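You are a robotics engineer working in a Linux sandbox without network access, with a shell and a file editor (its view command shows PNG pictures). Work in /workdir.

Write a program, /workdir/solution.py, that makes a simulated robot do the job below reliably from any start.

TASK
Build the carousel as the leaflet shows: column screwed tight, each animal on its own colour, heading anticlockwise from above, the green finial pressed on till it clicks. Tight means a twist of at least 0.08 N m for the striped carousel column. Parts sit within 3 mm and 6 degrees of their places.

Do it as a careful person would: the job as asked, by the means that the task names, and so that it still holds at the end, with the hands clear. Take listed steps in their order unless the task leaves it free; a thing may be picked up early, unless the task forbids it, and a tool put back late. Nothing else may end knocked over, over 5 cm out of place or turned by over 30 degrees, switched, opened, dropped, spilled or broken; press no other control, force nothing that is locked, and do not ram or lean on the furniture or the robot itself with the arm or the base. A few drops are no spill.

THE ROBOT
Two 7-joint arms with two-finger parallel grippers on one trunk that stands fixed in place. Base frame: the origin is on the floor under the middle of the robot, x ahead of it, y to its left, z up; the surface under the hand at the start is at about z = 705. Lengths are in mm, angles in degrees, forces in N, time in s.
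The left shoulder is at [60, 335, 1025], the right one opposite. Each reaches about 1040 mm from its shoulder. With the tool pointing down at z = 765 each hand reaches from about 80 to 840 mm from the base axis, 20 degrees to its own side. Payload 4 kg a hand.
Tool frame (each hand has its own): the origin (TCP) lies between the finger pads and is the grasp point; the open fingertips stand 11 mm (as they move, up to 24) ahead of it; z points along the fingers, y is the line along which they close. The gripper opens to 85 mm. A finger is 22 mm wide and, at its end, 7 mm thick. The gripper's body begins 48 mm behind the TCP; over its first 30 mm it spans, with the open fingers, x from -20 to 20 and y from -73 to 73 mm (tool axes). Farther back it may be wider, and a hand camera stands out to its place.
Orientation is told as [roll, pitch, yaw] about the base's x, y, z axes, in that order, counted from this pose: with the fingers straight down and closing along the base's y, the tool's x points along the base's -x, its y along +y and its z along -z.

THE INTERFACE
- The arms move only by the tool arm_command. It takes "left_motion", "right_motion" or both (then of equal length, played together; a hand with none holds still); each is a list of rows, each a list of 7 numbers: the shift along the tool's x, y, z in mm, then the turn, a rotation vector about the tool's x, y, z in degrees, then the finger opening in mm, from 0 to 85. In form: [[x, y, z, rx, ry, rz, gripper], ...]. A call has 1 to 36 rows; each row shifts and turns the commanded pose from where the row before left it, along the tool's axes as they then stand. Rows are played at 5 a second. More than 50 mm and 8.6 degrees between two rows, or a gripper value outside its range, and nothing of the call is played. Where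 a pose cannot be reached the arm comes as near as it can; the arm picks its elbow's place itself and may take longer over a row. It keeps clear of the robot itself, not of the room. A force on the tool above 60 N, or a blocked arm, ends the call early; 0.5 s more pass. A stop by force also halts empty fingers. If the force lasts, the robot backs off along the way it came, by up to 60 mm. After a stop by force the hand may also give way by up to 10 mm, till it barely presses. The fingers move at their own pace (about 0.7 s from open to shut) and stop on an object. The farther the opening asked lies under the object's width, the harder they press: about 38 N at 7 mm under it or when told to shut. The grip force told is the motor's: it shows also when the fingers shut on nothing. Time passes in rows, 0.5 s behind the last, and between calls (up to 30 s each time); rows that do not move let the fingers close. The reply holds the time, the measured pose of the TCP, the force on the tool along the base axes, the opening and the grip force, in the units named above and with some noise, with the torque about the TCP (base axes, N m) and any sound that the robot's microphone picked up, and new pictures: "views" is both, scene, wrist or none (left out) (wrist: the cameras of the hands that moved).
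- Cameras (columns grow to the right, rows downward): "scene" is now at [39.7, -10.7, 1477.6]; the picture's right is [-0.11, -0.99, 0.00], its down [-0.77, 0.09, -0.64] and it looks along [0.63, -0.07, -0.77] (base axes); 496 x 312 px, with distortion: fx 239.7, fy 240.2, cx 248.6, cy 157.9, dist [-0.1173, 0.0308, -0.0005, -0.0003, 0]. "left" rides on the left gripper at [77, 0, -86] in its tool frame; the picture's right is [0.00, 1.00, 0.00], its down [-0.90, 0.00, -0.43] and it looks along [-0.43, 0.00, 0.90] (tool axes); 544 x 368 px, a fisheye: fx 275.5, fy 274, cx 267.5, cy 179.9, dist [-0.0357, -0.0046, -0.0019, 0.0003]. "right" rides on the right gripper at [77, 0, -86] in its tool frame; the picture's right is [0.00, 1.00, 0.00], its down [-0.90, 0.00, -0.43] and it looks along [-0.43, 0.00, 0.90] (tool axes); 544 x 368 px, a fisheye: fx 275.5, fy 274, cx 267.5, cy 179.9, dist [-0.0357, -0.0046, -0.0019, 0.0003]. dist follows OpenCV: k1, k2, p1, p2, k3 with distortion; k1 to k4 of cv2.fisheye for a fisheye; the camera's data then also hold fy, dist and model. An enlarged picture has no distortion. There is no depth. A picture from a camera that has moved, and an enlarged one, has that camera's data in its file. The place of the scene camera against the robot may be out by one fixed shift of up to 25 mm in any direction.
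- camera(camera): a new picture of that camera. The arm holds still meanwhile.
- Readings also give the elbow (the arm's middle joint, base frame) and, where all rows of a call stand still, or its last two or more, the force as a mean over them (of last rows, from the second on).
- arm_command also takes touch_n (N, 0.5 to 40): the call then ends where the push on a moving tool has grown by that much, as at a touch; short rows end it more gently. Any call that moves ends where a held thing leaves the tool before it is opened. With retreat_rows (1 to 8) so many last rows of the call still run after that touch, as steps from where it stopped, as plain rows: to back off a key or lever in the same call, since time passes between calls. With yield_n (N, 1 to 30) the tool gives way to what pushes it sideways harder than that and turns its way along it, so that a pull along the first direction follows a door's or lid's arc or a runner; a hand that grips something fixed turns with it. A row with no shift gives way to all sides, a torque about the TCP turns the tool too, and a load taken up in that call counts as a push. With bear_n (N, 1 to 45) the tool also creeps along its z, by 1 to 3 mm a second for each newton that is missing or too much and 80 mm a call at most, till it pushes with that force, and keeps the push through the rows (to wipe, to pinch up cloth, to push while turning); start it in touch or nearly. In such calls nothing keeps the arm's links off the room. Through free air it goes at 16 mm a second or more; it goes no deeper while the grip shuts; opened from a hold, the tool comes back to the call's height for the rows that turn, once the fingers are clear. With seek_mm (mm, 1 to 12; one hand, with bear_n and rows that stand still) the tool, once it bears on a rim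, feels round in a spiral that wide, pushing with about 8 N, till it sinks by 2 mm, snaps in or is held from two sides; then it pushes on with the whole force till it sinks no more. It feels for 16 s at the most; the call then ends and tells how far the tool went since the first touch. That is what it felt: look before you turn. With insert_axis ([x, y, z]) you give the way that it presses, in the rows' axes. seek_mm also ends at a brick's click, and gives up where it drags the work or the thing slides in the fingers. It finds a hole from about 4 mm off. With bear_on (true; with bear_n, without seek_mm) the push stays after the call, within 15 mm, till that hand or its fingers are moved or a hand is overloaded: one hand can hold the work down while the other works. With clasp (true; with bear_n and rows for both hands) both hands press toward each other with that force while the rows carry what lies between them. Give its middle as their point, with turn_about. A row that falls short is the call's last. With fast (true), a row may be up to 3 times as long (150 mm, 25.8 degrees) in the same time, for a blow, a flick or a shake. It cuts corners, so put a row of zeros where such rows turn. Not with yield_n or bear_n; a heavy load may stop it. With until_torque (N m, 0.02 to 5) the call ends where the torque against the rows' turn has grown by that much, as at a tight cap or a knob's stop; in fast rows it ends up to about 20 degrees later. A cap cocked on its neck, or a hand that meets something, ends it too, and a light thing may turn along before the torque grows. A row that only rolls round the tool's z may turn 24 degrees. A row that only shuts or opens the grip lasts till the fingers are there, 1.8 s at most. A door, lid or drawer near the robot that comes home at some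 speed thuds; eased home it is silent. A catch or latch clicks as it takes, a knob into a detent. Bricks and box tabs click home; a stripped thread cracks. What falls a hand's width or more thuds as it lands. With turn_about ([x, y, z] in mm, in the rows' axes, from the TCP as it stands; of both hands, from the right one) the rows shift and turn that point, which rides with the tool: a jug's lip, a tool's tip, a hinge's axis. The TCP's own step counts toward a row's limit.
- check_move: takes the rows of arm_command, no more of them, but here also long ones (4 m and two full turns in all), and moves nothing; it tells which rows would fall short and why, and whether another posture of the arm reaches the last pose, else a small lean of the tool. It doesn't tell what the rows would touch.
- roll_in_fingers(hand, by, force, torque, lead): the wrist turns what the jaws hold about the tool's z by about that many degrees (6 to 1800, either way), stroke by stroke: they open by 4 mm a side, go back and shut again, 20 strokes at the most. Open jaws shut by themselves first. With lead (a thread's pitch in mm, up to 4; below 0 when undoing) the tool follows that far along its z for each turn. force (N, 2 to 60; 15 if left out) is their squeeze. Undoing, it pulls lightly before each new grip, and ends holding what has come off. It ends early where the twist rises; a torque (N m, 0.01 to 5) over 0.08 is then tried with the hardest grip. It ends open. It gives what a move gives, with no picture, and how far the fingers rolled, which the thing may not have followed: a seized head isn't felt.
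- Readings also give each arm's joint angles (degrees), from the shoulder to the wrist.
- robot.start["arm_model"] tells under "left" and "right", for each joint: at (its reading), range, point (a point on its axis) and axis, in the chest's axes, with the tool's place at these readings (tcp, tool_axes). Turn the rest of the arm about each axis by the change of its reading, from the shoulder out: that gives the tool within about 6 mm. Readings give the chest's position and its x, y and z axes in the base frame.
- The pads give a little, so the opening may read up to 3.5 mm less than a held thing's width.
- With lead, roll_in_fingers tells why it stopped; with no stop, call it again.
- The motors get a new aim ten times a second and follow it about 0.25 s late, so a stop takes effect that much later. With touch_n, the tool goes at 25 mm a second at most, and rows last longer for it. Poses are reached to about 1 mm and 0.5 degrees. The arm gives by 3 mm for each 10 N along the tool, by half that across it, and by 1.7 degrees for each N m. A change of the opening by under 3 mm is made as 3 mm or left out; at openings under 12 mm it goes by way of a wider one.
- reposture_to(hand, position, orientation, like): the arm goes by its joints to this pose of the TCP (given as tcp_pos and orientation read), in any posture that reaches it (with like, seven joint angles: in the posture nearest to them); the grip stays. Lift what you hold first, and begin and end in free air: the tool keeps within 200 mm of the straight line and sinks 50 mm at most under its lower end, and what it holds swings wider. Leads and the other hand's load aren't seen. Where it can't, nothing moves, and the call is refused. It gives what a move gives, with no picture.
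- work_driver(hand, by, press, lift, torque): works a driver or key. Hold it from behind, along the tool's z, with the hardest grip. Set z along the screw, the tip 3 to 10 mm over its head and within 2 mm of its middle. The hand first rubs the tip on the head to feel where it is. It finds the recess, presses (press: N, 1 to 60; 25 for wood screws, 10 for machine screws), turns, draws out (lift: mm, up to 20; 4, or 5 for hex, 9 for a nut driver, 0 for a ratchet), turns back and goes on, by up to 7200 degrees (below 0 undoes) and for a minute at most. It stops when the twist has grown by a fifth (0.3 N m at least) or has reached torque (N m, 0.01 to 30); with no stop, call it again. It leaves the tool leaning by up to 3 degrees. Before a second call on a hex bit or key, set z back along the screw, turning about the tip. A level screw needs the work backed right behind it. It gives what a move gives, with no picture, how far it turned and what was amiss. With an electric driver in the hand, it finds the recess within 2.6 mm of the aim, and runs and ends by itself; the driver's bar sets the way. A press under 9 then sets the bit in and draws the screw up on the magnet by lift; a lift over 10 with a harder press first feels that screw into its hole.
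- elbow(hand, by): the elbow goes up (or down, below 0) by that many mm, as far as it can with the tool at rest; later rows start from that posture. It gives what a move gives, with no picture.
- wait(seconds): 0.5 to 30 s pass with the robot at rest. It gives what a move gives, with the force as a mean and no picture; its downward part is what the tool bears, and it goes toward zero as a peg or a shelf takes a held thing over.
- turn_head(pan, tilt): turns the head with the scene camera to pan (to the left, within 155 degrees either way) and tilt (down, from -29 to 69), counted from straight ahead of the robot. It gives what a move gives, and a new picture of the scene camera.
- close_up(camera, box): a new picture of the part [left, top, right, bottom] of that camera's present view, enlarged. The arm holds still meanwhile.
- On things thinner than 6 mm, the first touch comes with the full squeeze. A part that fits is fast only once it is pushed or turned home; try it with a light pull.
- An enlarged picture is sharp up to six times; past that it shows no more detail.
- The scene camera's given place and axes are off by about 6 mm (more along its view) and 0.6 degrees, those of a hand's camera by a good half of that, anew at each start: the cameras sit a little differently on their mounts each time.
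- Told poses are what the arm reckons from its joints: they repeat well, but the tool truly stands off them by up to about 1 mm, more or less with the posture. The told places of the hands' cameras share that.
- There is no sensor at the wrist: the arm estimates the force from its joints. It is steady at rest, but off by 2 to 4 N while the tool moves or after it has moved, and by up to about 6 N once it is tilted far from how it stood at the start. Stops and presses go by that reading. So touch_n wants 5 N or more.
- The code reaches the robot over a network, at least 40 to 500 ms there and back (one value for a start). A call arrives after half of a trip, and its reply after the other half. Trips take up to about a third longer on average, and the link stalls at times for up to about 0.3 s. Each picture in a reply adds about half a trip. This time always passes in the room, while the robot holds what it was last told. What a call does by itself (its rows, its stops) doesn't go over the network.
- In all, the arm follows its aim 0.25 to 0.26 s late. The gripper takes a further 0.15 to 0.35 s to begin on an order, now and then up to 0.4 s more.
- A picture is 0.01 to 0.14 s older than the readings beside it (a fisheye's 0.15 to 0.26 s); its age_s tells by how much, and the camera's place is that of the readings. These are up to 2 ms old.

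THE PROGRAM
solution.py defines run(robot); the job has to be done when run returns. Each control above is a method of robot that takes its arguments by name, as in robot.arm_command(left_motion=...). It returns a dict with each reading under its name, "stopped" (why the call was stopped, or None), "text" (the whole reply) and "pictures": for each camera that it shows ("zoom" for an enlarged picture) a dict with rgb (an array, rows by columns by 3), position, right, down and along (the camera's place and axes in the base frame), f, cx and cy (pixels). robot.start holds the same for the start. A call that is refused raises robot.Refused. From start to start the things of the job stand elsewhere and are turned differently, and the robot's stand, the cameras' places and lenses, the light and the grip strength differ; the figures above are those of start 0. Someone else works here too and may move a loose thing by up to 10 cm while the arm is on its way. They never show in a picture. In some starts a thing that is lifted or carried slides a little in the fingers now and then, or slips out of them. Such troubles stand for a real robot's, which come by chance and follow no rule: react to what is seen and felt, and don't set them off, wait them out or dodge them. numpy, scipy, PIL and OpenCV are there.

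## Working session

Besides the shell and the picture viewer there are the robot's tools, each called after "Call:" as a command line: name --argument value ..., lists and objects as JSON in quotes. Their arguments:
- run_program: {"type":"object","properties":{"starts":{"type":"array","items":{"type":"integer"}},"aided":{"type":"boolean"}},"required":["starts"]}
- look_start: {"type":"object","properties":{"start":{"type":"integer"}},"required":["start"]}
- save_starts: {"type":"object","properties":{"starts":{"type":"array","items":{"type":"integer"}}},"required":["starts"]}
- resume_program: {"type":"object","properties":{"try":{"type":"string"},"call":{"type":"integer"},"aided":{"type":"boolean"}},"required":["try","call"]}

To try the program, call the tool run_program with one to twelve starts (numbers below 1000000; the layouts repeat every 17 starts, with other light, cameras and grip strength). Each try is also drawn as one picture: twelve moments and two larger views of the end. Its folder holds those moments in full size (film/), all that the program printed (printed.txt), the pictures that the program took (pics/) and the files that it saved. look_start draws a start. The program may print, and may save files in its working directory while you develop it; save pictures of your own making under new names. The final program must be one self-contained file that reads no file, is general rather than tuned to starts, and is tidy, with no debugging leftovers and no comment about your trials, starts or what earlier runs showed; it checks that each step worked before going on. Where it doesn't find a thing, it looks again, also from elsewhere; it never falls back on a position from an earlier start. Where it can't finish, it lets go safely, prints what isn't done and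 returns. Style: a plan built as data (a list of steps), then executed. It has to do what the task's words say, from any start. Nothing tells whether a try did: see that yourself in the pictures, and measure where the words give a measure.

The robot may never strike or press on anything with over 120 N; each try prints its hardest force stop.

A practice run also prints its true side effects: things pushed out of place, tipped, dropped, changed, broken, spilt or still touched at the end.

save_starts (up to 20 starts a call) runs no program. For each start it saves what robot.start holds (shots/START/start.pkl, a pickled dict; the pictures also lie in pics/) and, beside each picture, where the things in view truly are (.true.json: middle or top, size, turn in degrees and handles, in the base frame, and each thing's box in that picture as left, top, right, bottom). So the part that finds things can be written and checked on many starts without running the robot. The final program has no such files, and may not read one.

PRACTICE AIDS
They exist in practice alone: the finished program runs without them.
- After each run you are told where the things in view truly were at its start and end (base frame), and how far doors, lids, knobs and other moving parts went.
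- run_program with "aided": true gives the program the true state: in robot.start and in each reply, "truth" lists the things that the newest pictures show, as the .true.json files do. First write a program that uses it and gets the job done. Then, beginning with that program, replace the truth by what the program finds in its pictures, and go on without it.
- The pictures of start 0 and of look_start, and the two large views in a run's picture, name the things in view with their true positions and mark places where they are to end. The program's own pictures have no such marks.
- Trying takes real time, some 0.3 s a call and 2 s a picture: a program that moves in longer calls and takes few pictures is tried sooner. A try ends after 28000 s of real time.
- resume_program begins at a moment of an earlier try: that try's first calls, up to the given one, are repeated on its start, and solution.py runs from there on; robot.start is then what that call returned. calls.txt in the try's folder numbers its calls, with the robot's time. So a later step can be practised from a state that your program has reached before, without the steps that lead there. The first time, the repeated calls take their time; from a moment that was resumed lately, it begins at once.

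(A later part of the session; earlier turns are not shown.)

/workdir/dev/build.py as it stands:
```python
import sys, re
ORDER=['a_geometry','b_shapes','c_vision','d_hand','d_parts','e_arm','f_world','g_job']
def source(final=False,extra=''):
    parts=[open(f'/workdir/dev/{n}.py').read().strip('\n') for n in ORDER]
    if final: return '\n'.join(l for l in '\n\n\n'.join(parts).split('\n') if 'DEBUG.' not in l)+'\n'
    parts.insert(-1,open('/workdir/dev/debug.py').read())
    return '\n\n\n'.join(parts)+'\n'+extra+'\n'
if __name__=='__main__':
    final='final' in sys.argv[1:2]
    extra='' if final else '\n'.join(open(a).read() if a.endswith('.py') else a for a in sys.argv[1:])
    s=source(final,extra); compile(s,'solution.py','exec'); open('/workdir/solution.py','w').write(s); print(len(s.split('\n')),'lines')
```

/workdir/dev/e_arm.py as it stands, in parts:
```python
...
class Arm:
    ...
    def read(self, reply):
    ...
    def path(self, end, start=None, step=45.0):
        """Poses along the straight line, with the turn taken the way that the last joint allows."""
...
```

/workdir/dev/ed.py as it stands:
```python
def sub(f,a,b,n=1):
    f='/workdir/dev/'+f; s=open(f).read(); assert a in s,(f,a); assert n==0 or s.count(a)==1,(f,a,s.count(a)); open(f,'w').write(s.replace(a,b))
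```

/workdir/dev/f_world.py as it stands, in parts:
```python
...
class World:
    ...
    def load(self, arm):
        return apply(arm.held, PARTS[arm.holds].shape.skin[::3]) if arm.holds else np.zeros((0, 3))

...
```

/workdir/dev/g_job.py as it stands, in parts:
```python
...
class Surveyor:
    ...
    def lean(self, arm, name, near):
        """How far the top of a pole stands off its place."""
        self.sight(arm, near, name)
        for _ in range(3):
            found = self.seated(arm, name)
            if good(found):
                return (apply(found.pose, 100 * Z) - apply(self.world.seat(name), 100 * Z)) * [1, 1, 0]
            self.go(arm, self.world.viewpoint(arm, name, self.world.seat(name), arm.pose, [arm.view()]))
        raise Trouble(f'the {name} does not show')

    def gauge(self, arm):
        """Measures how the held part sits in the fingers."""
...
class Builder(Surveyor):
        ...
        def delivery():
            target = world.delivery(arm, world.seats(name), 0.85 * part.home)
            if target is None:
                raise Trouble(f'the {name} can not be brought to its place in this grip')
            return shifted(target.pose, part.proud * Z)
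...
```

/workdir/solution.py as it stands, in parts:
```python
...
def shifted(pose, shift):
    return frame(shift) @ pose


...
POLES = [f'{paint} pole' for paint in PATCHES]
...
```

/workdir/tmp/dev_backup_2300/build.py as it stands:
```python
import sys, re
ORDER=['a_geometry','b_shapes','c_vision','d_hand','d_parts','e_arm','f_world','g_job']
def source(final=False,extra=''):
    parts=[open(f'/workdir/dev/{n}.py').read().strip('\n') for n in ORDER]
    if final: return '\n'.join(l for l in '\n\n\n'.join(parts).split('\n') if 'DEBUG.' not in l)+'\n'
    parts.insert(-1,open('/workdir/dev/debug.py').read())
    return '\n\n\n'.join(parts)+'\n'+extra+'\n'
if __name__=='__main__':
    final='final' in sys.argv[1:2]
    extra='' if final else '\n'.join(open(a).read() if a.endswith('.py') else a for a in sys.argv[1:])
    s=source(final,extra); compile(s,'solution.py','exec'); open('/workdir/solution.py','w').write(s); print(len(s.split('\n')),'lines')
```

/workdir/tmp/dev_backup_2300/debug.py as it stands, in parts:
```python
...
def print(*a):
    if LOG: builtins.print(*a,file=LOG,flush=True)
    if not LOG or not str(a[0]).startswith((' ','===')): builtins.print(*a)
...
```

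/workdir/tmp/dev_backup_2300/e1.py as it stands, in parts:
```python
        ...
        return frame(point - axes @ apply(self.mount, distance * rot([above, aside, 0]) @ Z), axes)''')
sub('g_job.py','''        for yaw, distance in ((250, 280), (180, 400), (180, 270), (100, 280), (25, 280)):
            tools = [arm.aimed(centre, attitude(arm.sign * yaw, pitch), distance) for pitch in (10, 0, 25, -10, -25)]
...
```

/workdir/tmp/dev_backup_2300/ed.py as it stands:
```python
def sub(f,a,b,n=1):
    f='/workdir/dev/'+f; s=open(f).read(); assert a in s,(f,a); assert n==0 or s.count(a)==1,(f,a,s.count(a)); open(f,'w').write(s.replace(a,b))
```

```bash
cd /workdir/dev; cat > end34.py <<'E'
import numpy as np
# platform x,y,yaw ; dog,duck,fish,rabbit x,y,yaw ; foot,ring,canopy,column,finial x,y
D={195:((612,28,-164),[(587,-18,-29),(659,3,62),(637,74,152),(566,53,-119)],[(612,28)]*5),
196:((633,-57,-150),[(620,-109,-16),(684,-71,73),(646,-6,165),(582,-43,-105)],[(632,-57),(633,-57),(632,-57),(632,-57),(632,-57)]),
197:((654,-119,-11),[(698,-88,124),(623,-75,-146),(610,-148,-57),(683,-163,34)],[(654,-119)]*5),
198:((699,-19,-138),[(697,-72,-3),(752,-21,86),(701,33,177),(647,-17,-94)],[(699,-19),(699,-19),(700,-19),(699,-19),(699,-19)]),
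199:((599,-110,-44),[(651,-109,89),(596,-57,-178),(546,-111,-89),(599,-163,2)],[(599,-110),(599,-111),(598,-111),(599,-110),(599,-110)]),
200:((679,46,-150),[(665,-5,-16),(730,33,75),(693,97,165),(628,60,-104)],[(679,47),(679,47),(679,46),(679,47),(679,47)]),
201:((517,-125,-102),[(547,-168,33),(561,-96,122),(488,-81,-147),(472,-154,-58)],[(517,-125)]*5),
202:((645,-58,-128),[(652,-111,7),(697,-50,96),(637,-5,-173),(592,-65,-83)],[(644,-58),(645,-58),(644,-58),(644,-58),(644,-58)]),
203:((524,33,179),[(487,-5,-46),(562,-4,44),(562,69,135),(488,71,-136)],[(524,33)]*5),
204:((650,-19,-150),[(637,-71,-16),(701,-31,74),(663,32,165),(599,-6,-104)],[(649,-19)]*5),
205:((660,-63,-148),[(649,-115,-14),(712,-75,75),(672,-11,166),(609,-51,-104)],[(660,-63),(660,-63),(659,-63),(660,-63),(660,-63)]),
206:((542,-107,154),[(493,-125,-69),(561,-156,18),(592,-89,109),(525,-57,-160)],[(542,-106)]*5)}
w=lambda a:(a+180)%360-180
for s,((x,y,yaw),an,c) in D.items():
    b=[yaw+45+90*k for k in range(4)]
    print(s,'animal mm',[round(float(np.hypot(ax-x-53*np.cos(np.radians(t)),ay-y-53*np.sin(np.radians(t)))),1) for (ax,ay,_),t in zip(an,b)],'deg',[w(h-t-90) for (_,_,h),t in zip(an,b)],'axis mm',round(max(np.hypot(a-x,b_-y) for a,b_ in c),1))
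E
python3 end34.py; head -3 ../runs/034_start198/calls.txt | cut -c1-250; grep -c -i "thud" ../runs/034*/calls.txt; grep -c -i "snap" ../runs/034*/calls.txt
```

```text
195 animal mm [0.8, 0.9, 0.8, 0.8] deg [0, 1, 1, 0] axis mm 0.0
196 animal mm [1.1, 0.3, 0.7, 0.3] deg [-1, -2, 0, 0] axis mm 1.0
197 animal mm [1.4, 1.4, 0.6, 0.6] deg [0, 0, -1, 0] axis mm 0.0
198 animal mm [0.8, 0.8, 1.2, 1.2] deg [0, -1, 0, -1] axis mm 1.0
199 animal mm [1.0, 2.1, 0.1, 0.9] deg [-2, 1, 0, 1] axis mm 1.4
200 animal mm [0.3, 0.7, 0.3, 0.3] deg [-1, 0, 0, 1] axis mm 1.0
201 animal mm [1.8, 0.5, 0.5, 0.6] deg [0, -1, 0, -1] axis mm 0.0
202 animal mm [0.7, 1.7, 1.6, 0.7] deg [0, -1, 0, 0] axis mm 1.0
203 animal mm [1.6, 1.6, 0.8, 0.8] deg [0, 0, 1, 0] axis mm 0.0
204 animal mm [1.1, 1.7, 0.7, 0.7] deg [-1, -1, 0, 1] axis mm 1.0
205 animal mm [1.0, 0.4, 0.4, 0.6] deg [-1, -2, -1, -1] axis mm 1.0
206 animal mm [1.3, 2.1, 0.8, 0.3] deg [2, -1, 0, 1] axis mm 1.0
1 6.9 s arm_command
2 13.6 s arm_command
3 13.9 s camera
../runs/034_start195/calls.txt:0
../runs/034_start196/calls.txt:0
../runs/034_start197/calls.txt:0
../runs/034_start198/calls.txt:0
../runs/034_start199/calls.txt:0
../runs/034_start200/calls.txt:0
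../runs/034_start201/calls.txt:0
../runs/034_start202/calls.txt:0
../runs/034_start203/calls.txt:0
../runs/034_start204/calls.txt:0
../runs/034_start205/calls.txt:0
../runs/034_start206/calls.txt:0
../runs/034_start195/calls.txt:0
../runs/034_start196/calls.txt:0
../runs/034_start197/calls.txt:0
../runs/034_start198/calls.txt:0
../runs/034_start199/calls.txt:0
../runs/034_start200/calls.txt:0
../runs/034_start201/calls.txt:0
../runs/034_start202/calls.txt:0
../runs/034_start203/calls.txt:0
../runs/034_start204/calls.txt:0
../runs/034_start205/calls.txt:0
../runs/034_start206/calls.txt:0
```

View /workdir/runs/034_start198/film.png

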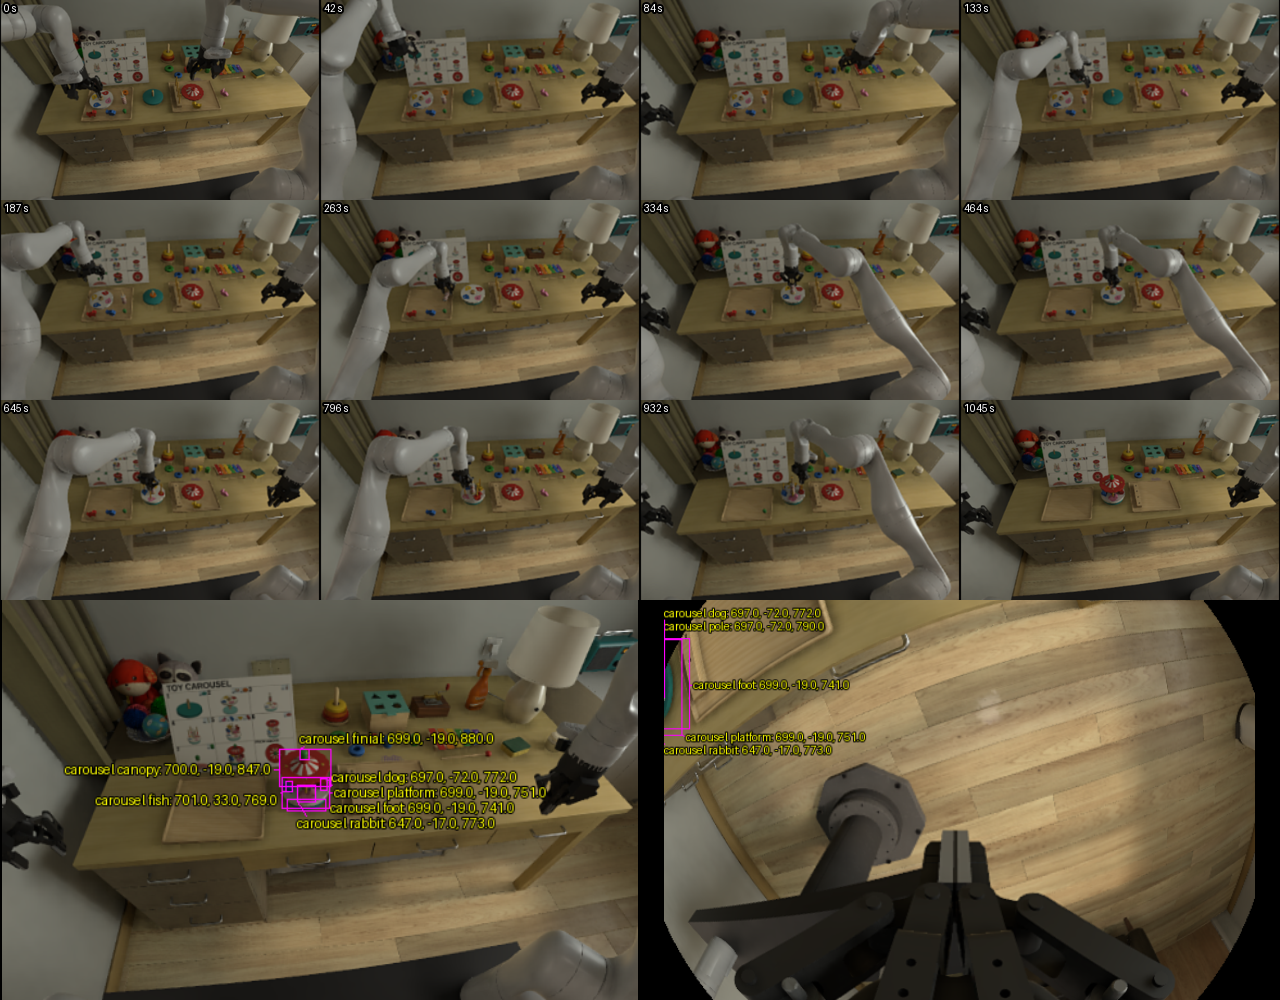

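```bash
cd /workdir/runs; ls 034_start197/pics | grep png | wc -l; ls 034_start197/pics | grep png | sed -n '1,3p;90,93p'; cat 034_start197/printed.txt; python3 - <<'E'
import glob,cv2,numpy as np,os
def sheet(run,a,b,out,cols=8,s=190):
    fs=sorted(glob.glob(f'{run}/pics/*.png'))[a:b]; ims=[]
    for f in fs:
        im=cv2.resize(cv2.imread(f),(s,s)); im=np.clip(im*1.4,0,255).astype(np.uint8)
        cv2.putText(im,os.path.basename(f)[:3],(2,14),0,.5,(255,255,255),1); ims.append(im)
    while len(ims)%cols: ims.append(0*ims[0])
    cv2.imwrite(out,np.vstack([np.hstack(ims[i:i+cols]) for i in range(0,len(ims),cols)]))
sheet('034_start197',76,124,'/workdir/tmp/m.jpg')
E
```

```text
229
000_left.png
000_right.png
000_scene.png
310_zoom.png
313_zoom.png
315_zoom.png
318_zoom.png
Trouble with the yellow pole in its hole: the yellow pole does not sit right
Trouble with the fish on its colour: the fish is not as it was
Trouble with the fish on its colour: the fish is not where it was
The carousel is built.
```

View /workdir/tmp/m.jpg

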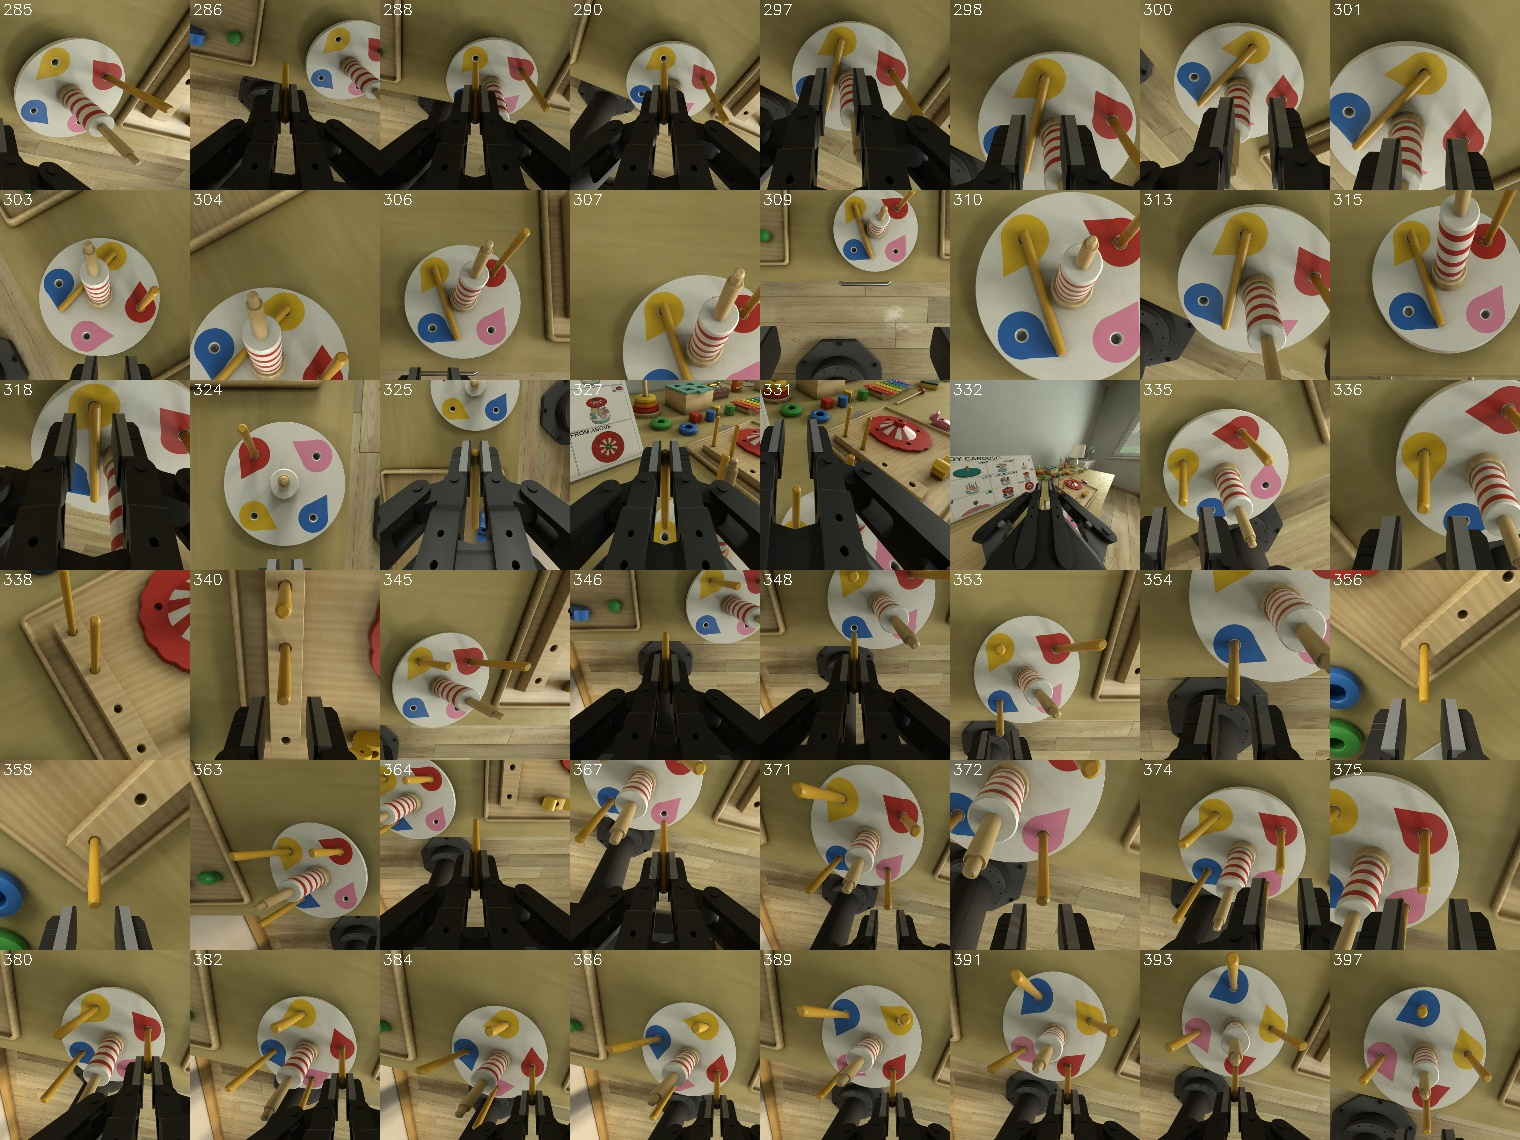

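```bash
cd /workdir/runs; python3 - <<'E'
import json,cv2,numpy as np
ims=[]
for n in (286,288,290):
    j=json.load(open(f'034_start197/pics/{n}_zoom.json')); print(n,np.round(j['position'],1),np.round(j['along'],3),round(j['f']))
    im=cv2.imread(f'034_start197/pics/{n}_zoom.png'); h=im.shape[0]
    ims.append(cv2.resize(np.clip(im[h//5:h*3//5+40,h*3//10-20:h*7//10+20]*1.4,0,255).astype(np.uint8),(420,420)))
cv2.imwrite('/workdir/tmp/m.jpg',np.hstack(ims))
import pickle,glob,re
res=sorted(sum((pickle.load(open(f'/workdir/tmp/held{k}.pkl','rb')) for k in (0,1)),[]))
first,later=[],[]
for run,n,name,r in res:
    if 'pole' in name:
        L=open(f'{run}/log.txt').read()
        (first if f'platform seated [{n-1}]' in L else later).append((round(r[0][0],2),round(r[3][1]/r[0][1],2),round(r[3][0]/r[0][0],2),round(r[3][2],1),run[-3:],n,name[:3]))
for tag,v in (('first',first),('later',later)):
    print(tag,len(v),'lowest shares',[(float(x[0]),x[-1]) for x in sorted(v)[:6]]); print('   strongest rivals',[tuple(float(y) for y in x[1:4])+x[4:] for x in sorted(v,key=lambda x:-x[1]*x[2])[:5]])
E
```

```text
286 [725.2  12.4 972.5] [-0.421 -0.101 -0.901] 393
288 [767.5 -66.8 948.2] [-0.421 -0.094 -0.902] 396
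290 [758.2 -43.  947.5] [-0.368 -0.227 -0.902] 396
first 49 lowest shares [(0.72, 'pin'), (0.8, 'yel'), (0.81, 'red'), (0.82, 'pin'), (0.82, 'blu'), (0.88, 'pin')]
   strongest rivals [(1.65, 1.1, 21.0, '101', 119, 'pin'), (1.56, 1.07, 22.2, '101', 112, 'blu'), (1.59, 1.03, 21.4, '101', 98, 'red'), (1.46, 1.0, 20.8, '108', 67, 'red'), (1.44, 1.01, 21.3, '108', 74, 'yel')]
later 50 lowest shares [(0.53, 'yel'), (0.53, 'yel'), (0.61, 'yel'), (0.64, 'yel'), (0.68, 'yel'), (0.69, 'yel')]
   strongest rivals [(1.81, 1.18, 25.3, '103', 90, 'pin'), (1.6, 1.2, 22.4, '109', 77, 'red'), (1.21, 1.34, 11.1, '107', 79, 'yel'), (1.3, 1.24, 13.0, '104', 90, 'yel'), (1.43, 1.07, 18.9, '100', 89, 'blu')]
```

View /workdir/tmp/m.jpg

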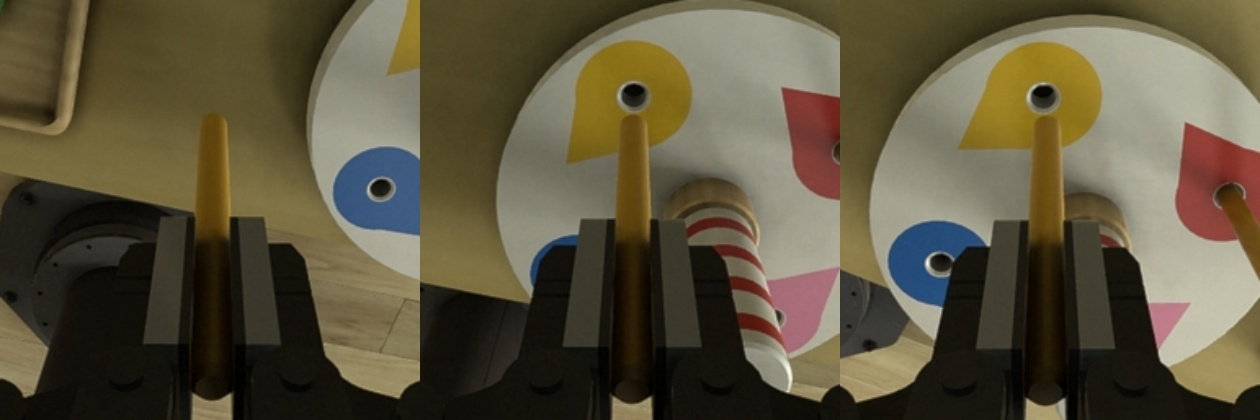

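```bash
cd /workdir/runs; python3 - <<'E'
import json,cv2,glob,os,numpy as np
for n in (285,286,288,290,297):
    j=json.load(open(f'034_start197/pics/{n}_zoom.json')); print(n,np.round(j['position'],1),np.round(j['right'],3),np.round(j['along'],3))
print([l.strip() for l in open('034_start197/calls.txt')][287:297])
fs=sorted(glob.glob('034_start201/pics/*.png'))
def blue(f):
    im=cv2.imread(f).astype(int); h,w=im.shape[:2]; c=im[h//3:2*h//3,w//3:2*w//3]
    return ((c[...,0]>c[...,2]+30)&(c[...,0]>c[...,1]+12)).mean()
ks=[k for k,f in enumerate(fs) if k>100 and blue(f)>.12]; print([os.path.basename(fs[k])[:3] for k in ks])
sel=fs[ks[0]-1:ks[0]+31]; ims=[]
for f in sel:
    im=cv2.resize(cv2.imread(f),(190,190)); im=np.clip(im*1.4,0,255).astype(np.uint8)
    cv2.putText(im,os.path.basename(f)[:3],(2,14),0,.5,(255,255,255),1); ims.append(im)
cv2.imwrite('/workdir/tmp/m.jpg',np.vstack([np.hstack(ims[i:i+8]) for i in range(0,32,8)]))
E
```

```text
285 [725.1  12.4 972. ] [ 0.236 -0.972 -0.002] [-0.422 -0.101 -0.901]
286 [725.2  12.4 972.5] [ 0.236 -0.972 -0.002] [-0.421 -0.101 -0.901]
288 [767.5 -66.8 948.2] [ 0.234 -0.972 -0.008] [-0.421 -0.094 -0.902]
290 [758.2 -43.  947.5] [ 0.477 -0.878  0.026] [-0.368 -0.227 -0.902]
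297 [735.6 -56.  973.4] [ 0.503 -0.864  0.005] [-0.212 -0.128 -0.969]
['288 440.2 s close_up', '289 442.9 s arm_command', '290 444.0 s arm_command', '291 445.2 s arm_command', '292 445.2 s close_up', '293 445.5 s close_up', '294 450.0 s arm_command', '295 450.1 s close_up', '296 450.7 s close_up', '297 454.3 s arm_command']
['353', '381', '396', '432', '434', '441', '443', '450', '453', '460', '462', '469', '509', '538']
```

View /workdir/tmp/m.jpg

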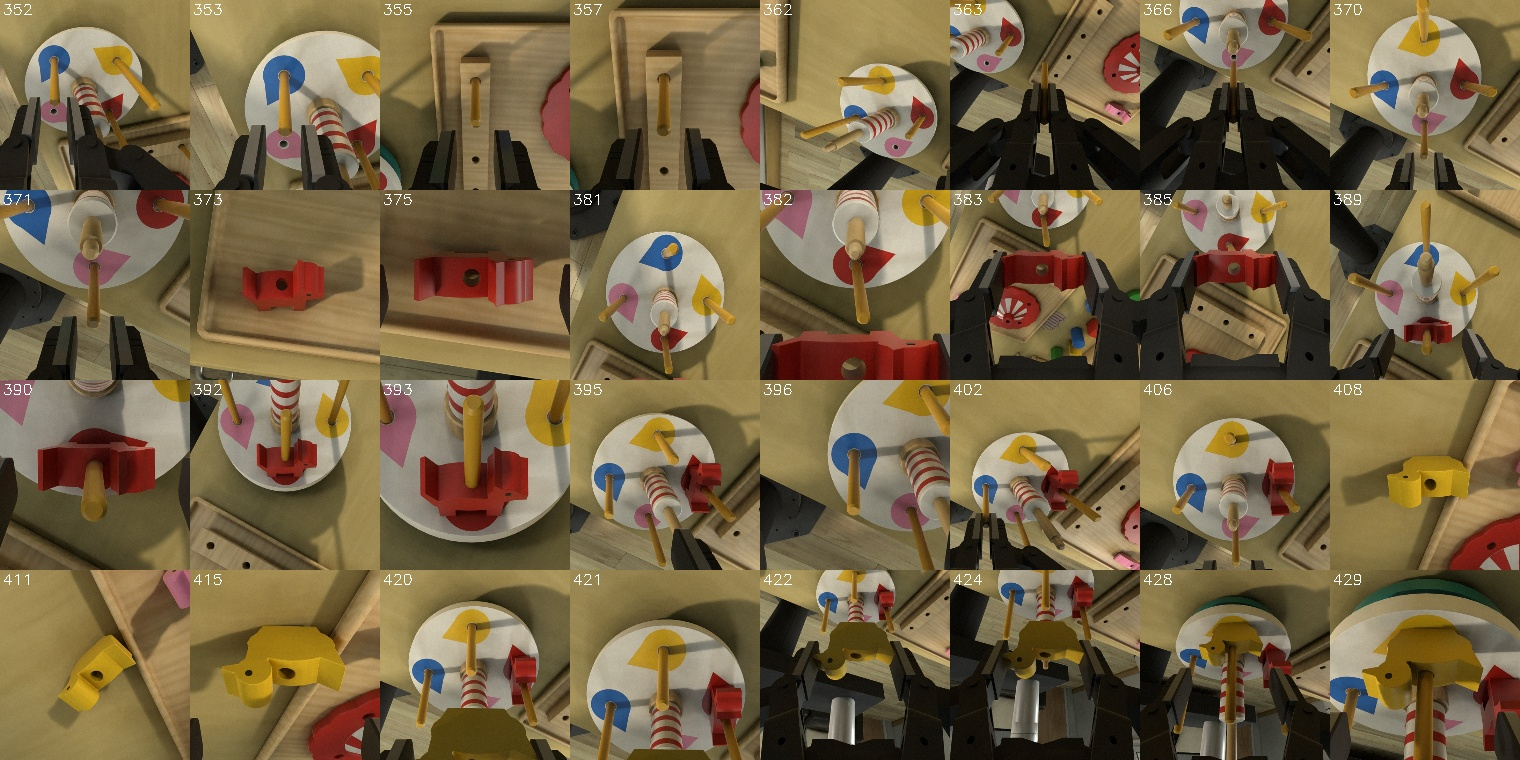

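```bash
cd /workdir/runs; python3 - <<'E'
import json,cv2,glob,os,numpy as np
fs=[f for f in sorted(glob.glob('034_start201/pics/*.png')) if 430<=int(os.path.basename(f)[:3])<=475][:18]; ims=[]
for f in fs:
    im=cv2.resize(cv2.imread(f),(230,230)); im=np.clip(im*1.4,0,255).astype(np.uint8)
    cv2.putText(im,os.path.basename(f)[:3],(2,14),0,.5,(255,255,255),1); ims.append(im)
    j=json.load(open(f[:-3]+'json')); print(os.path.basename(f)[:3],np.round(j['position']),np.round(j['along'],2),end='; ')
while len(ims)%6: ims.append(0*ims[0])
cv2.imwrite('/workdir/tmp/m.jpg',np.vstack([np.hstack(ims[i:i+6]) for i in range(0,len(ims),6)]))
E
```

```text
432 [568. 181. 927.] [-0.43  0.   -0.9 ]; 434 [506. 176. 885.] [-0.01 -0.   -1.  ]; 439 [ 571.  -26. 1008.] [-0.  0. -1.]; 440 [ 571.  -26. 1008.] [-0.  0. -1.]; 441 [ 571.  -26. 1008.] [-0.  0. -1.]; 443 [ 506. -114.  992.] [-0.03  0.06 -1.  ]; 445 [519. 174. 868.] [-0.1   0.02 -0.99]; 450 [388. 201. 935.] [ 0.   -0.01 -1.  ]; 453 [504. 175. 885.] [-0.  0. -1.]; 458 [ 572.  -27. 1008.] [-0.01  0.01 -1.  ]; 459 [ 572.  -27. 1008.] [-0.01  0.01 -1.  ]; 460 [ 572.  -27. 1008.] [-0.01  0.01 -1.  ]; 462 [ 529. -146.  985.] [-0.22  0.33 -0.92]; 468 [ 529. -146.  898.] [-0.22  0.32 -0.92]; 469 [ 529. -146.  898.] [-0.22  0.32 -0.92]; 472 [ 536. -393.  926.] [-0.32 -0.56 -0.76]; 474 [ 477. -423.  874.] [ 0.06 -0.42 -0.9 ]; 
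```

View /workdir/tmp/m.jpg

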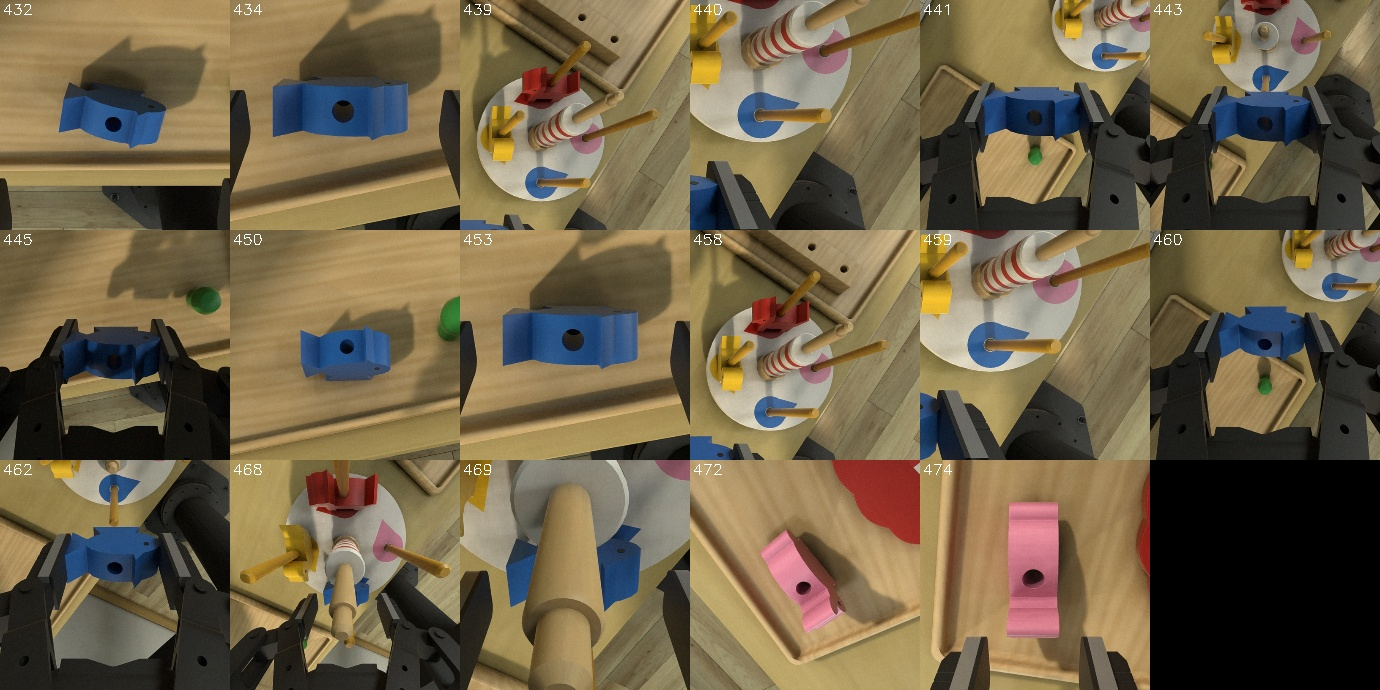

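```bash
cd /workdir/dev; python3 - <<'E'
from ed import sub
sub('g_job.py',"""            for _ in range(3):
                self.gauge(arm)
                place = shifted(delivery(), dither)""","""            for look in range(3):
                if look == 0 or name not in POLES:  # over its hole, a pole's end does not stand out from the patch
                    self.gauge(arm)
                place = shifted(delivery(), dither)""")
E
awk 'length>120{print FILENAME": "FNR}' [a-g]_*.py; python3 build.py final; diff ../tmp/solution_final_0050.py ../solution.py; cp ../solution.py ../tmp/solution_final_0130.py
```

```text
1679 lines
1417,1418c1417,1419
<             for _ in range(3):
<                 self.gauge(arm)
---
>             for look in range(3):
>                 if look == 0 or name not in POLES:  # over its hole, a pole's end does not stand out from the patch
>                     self.gauge(arm)
```

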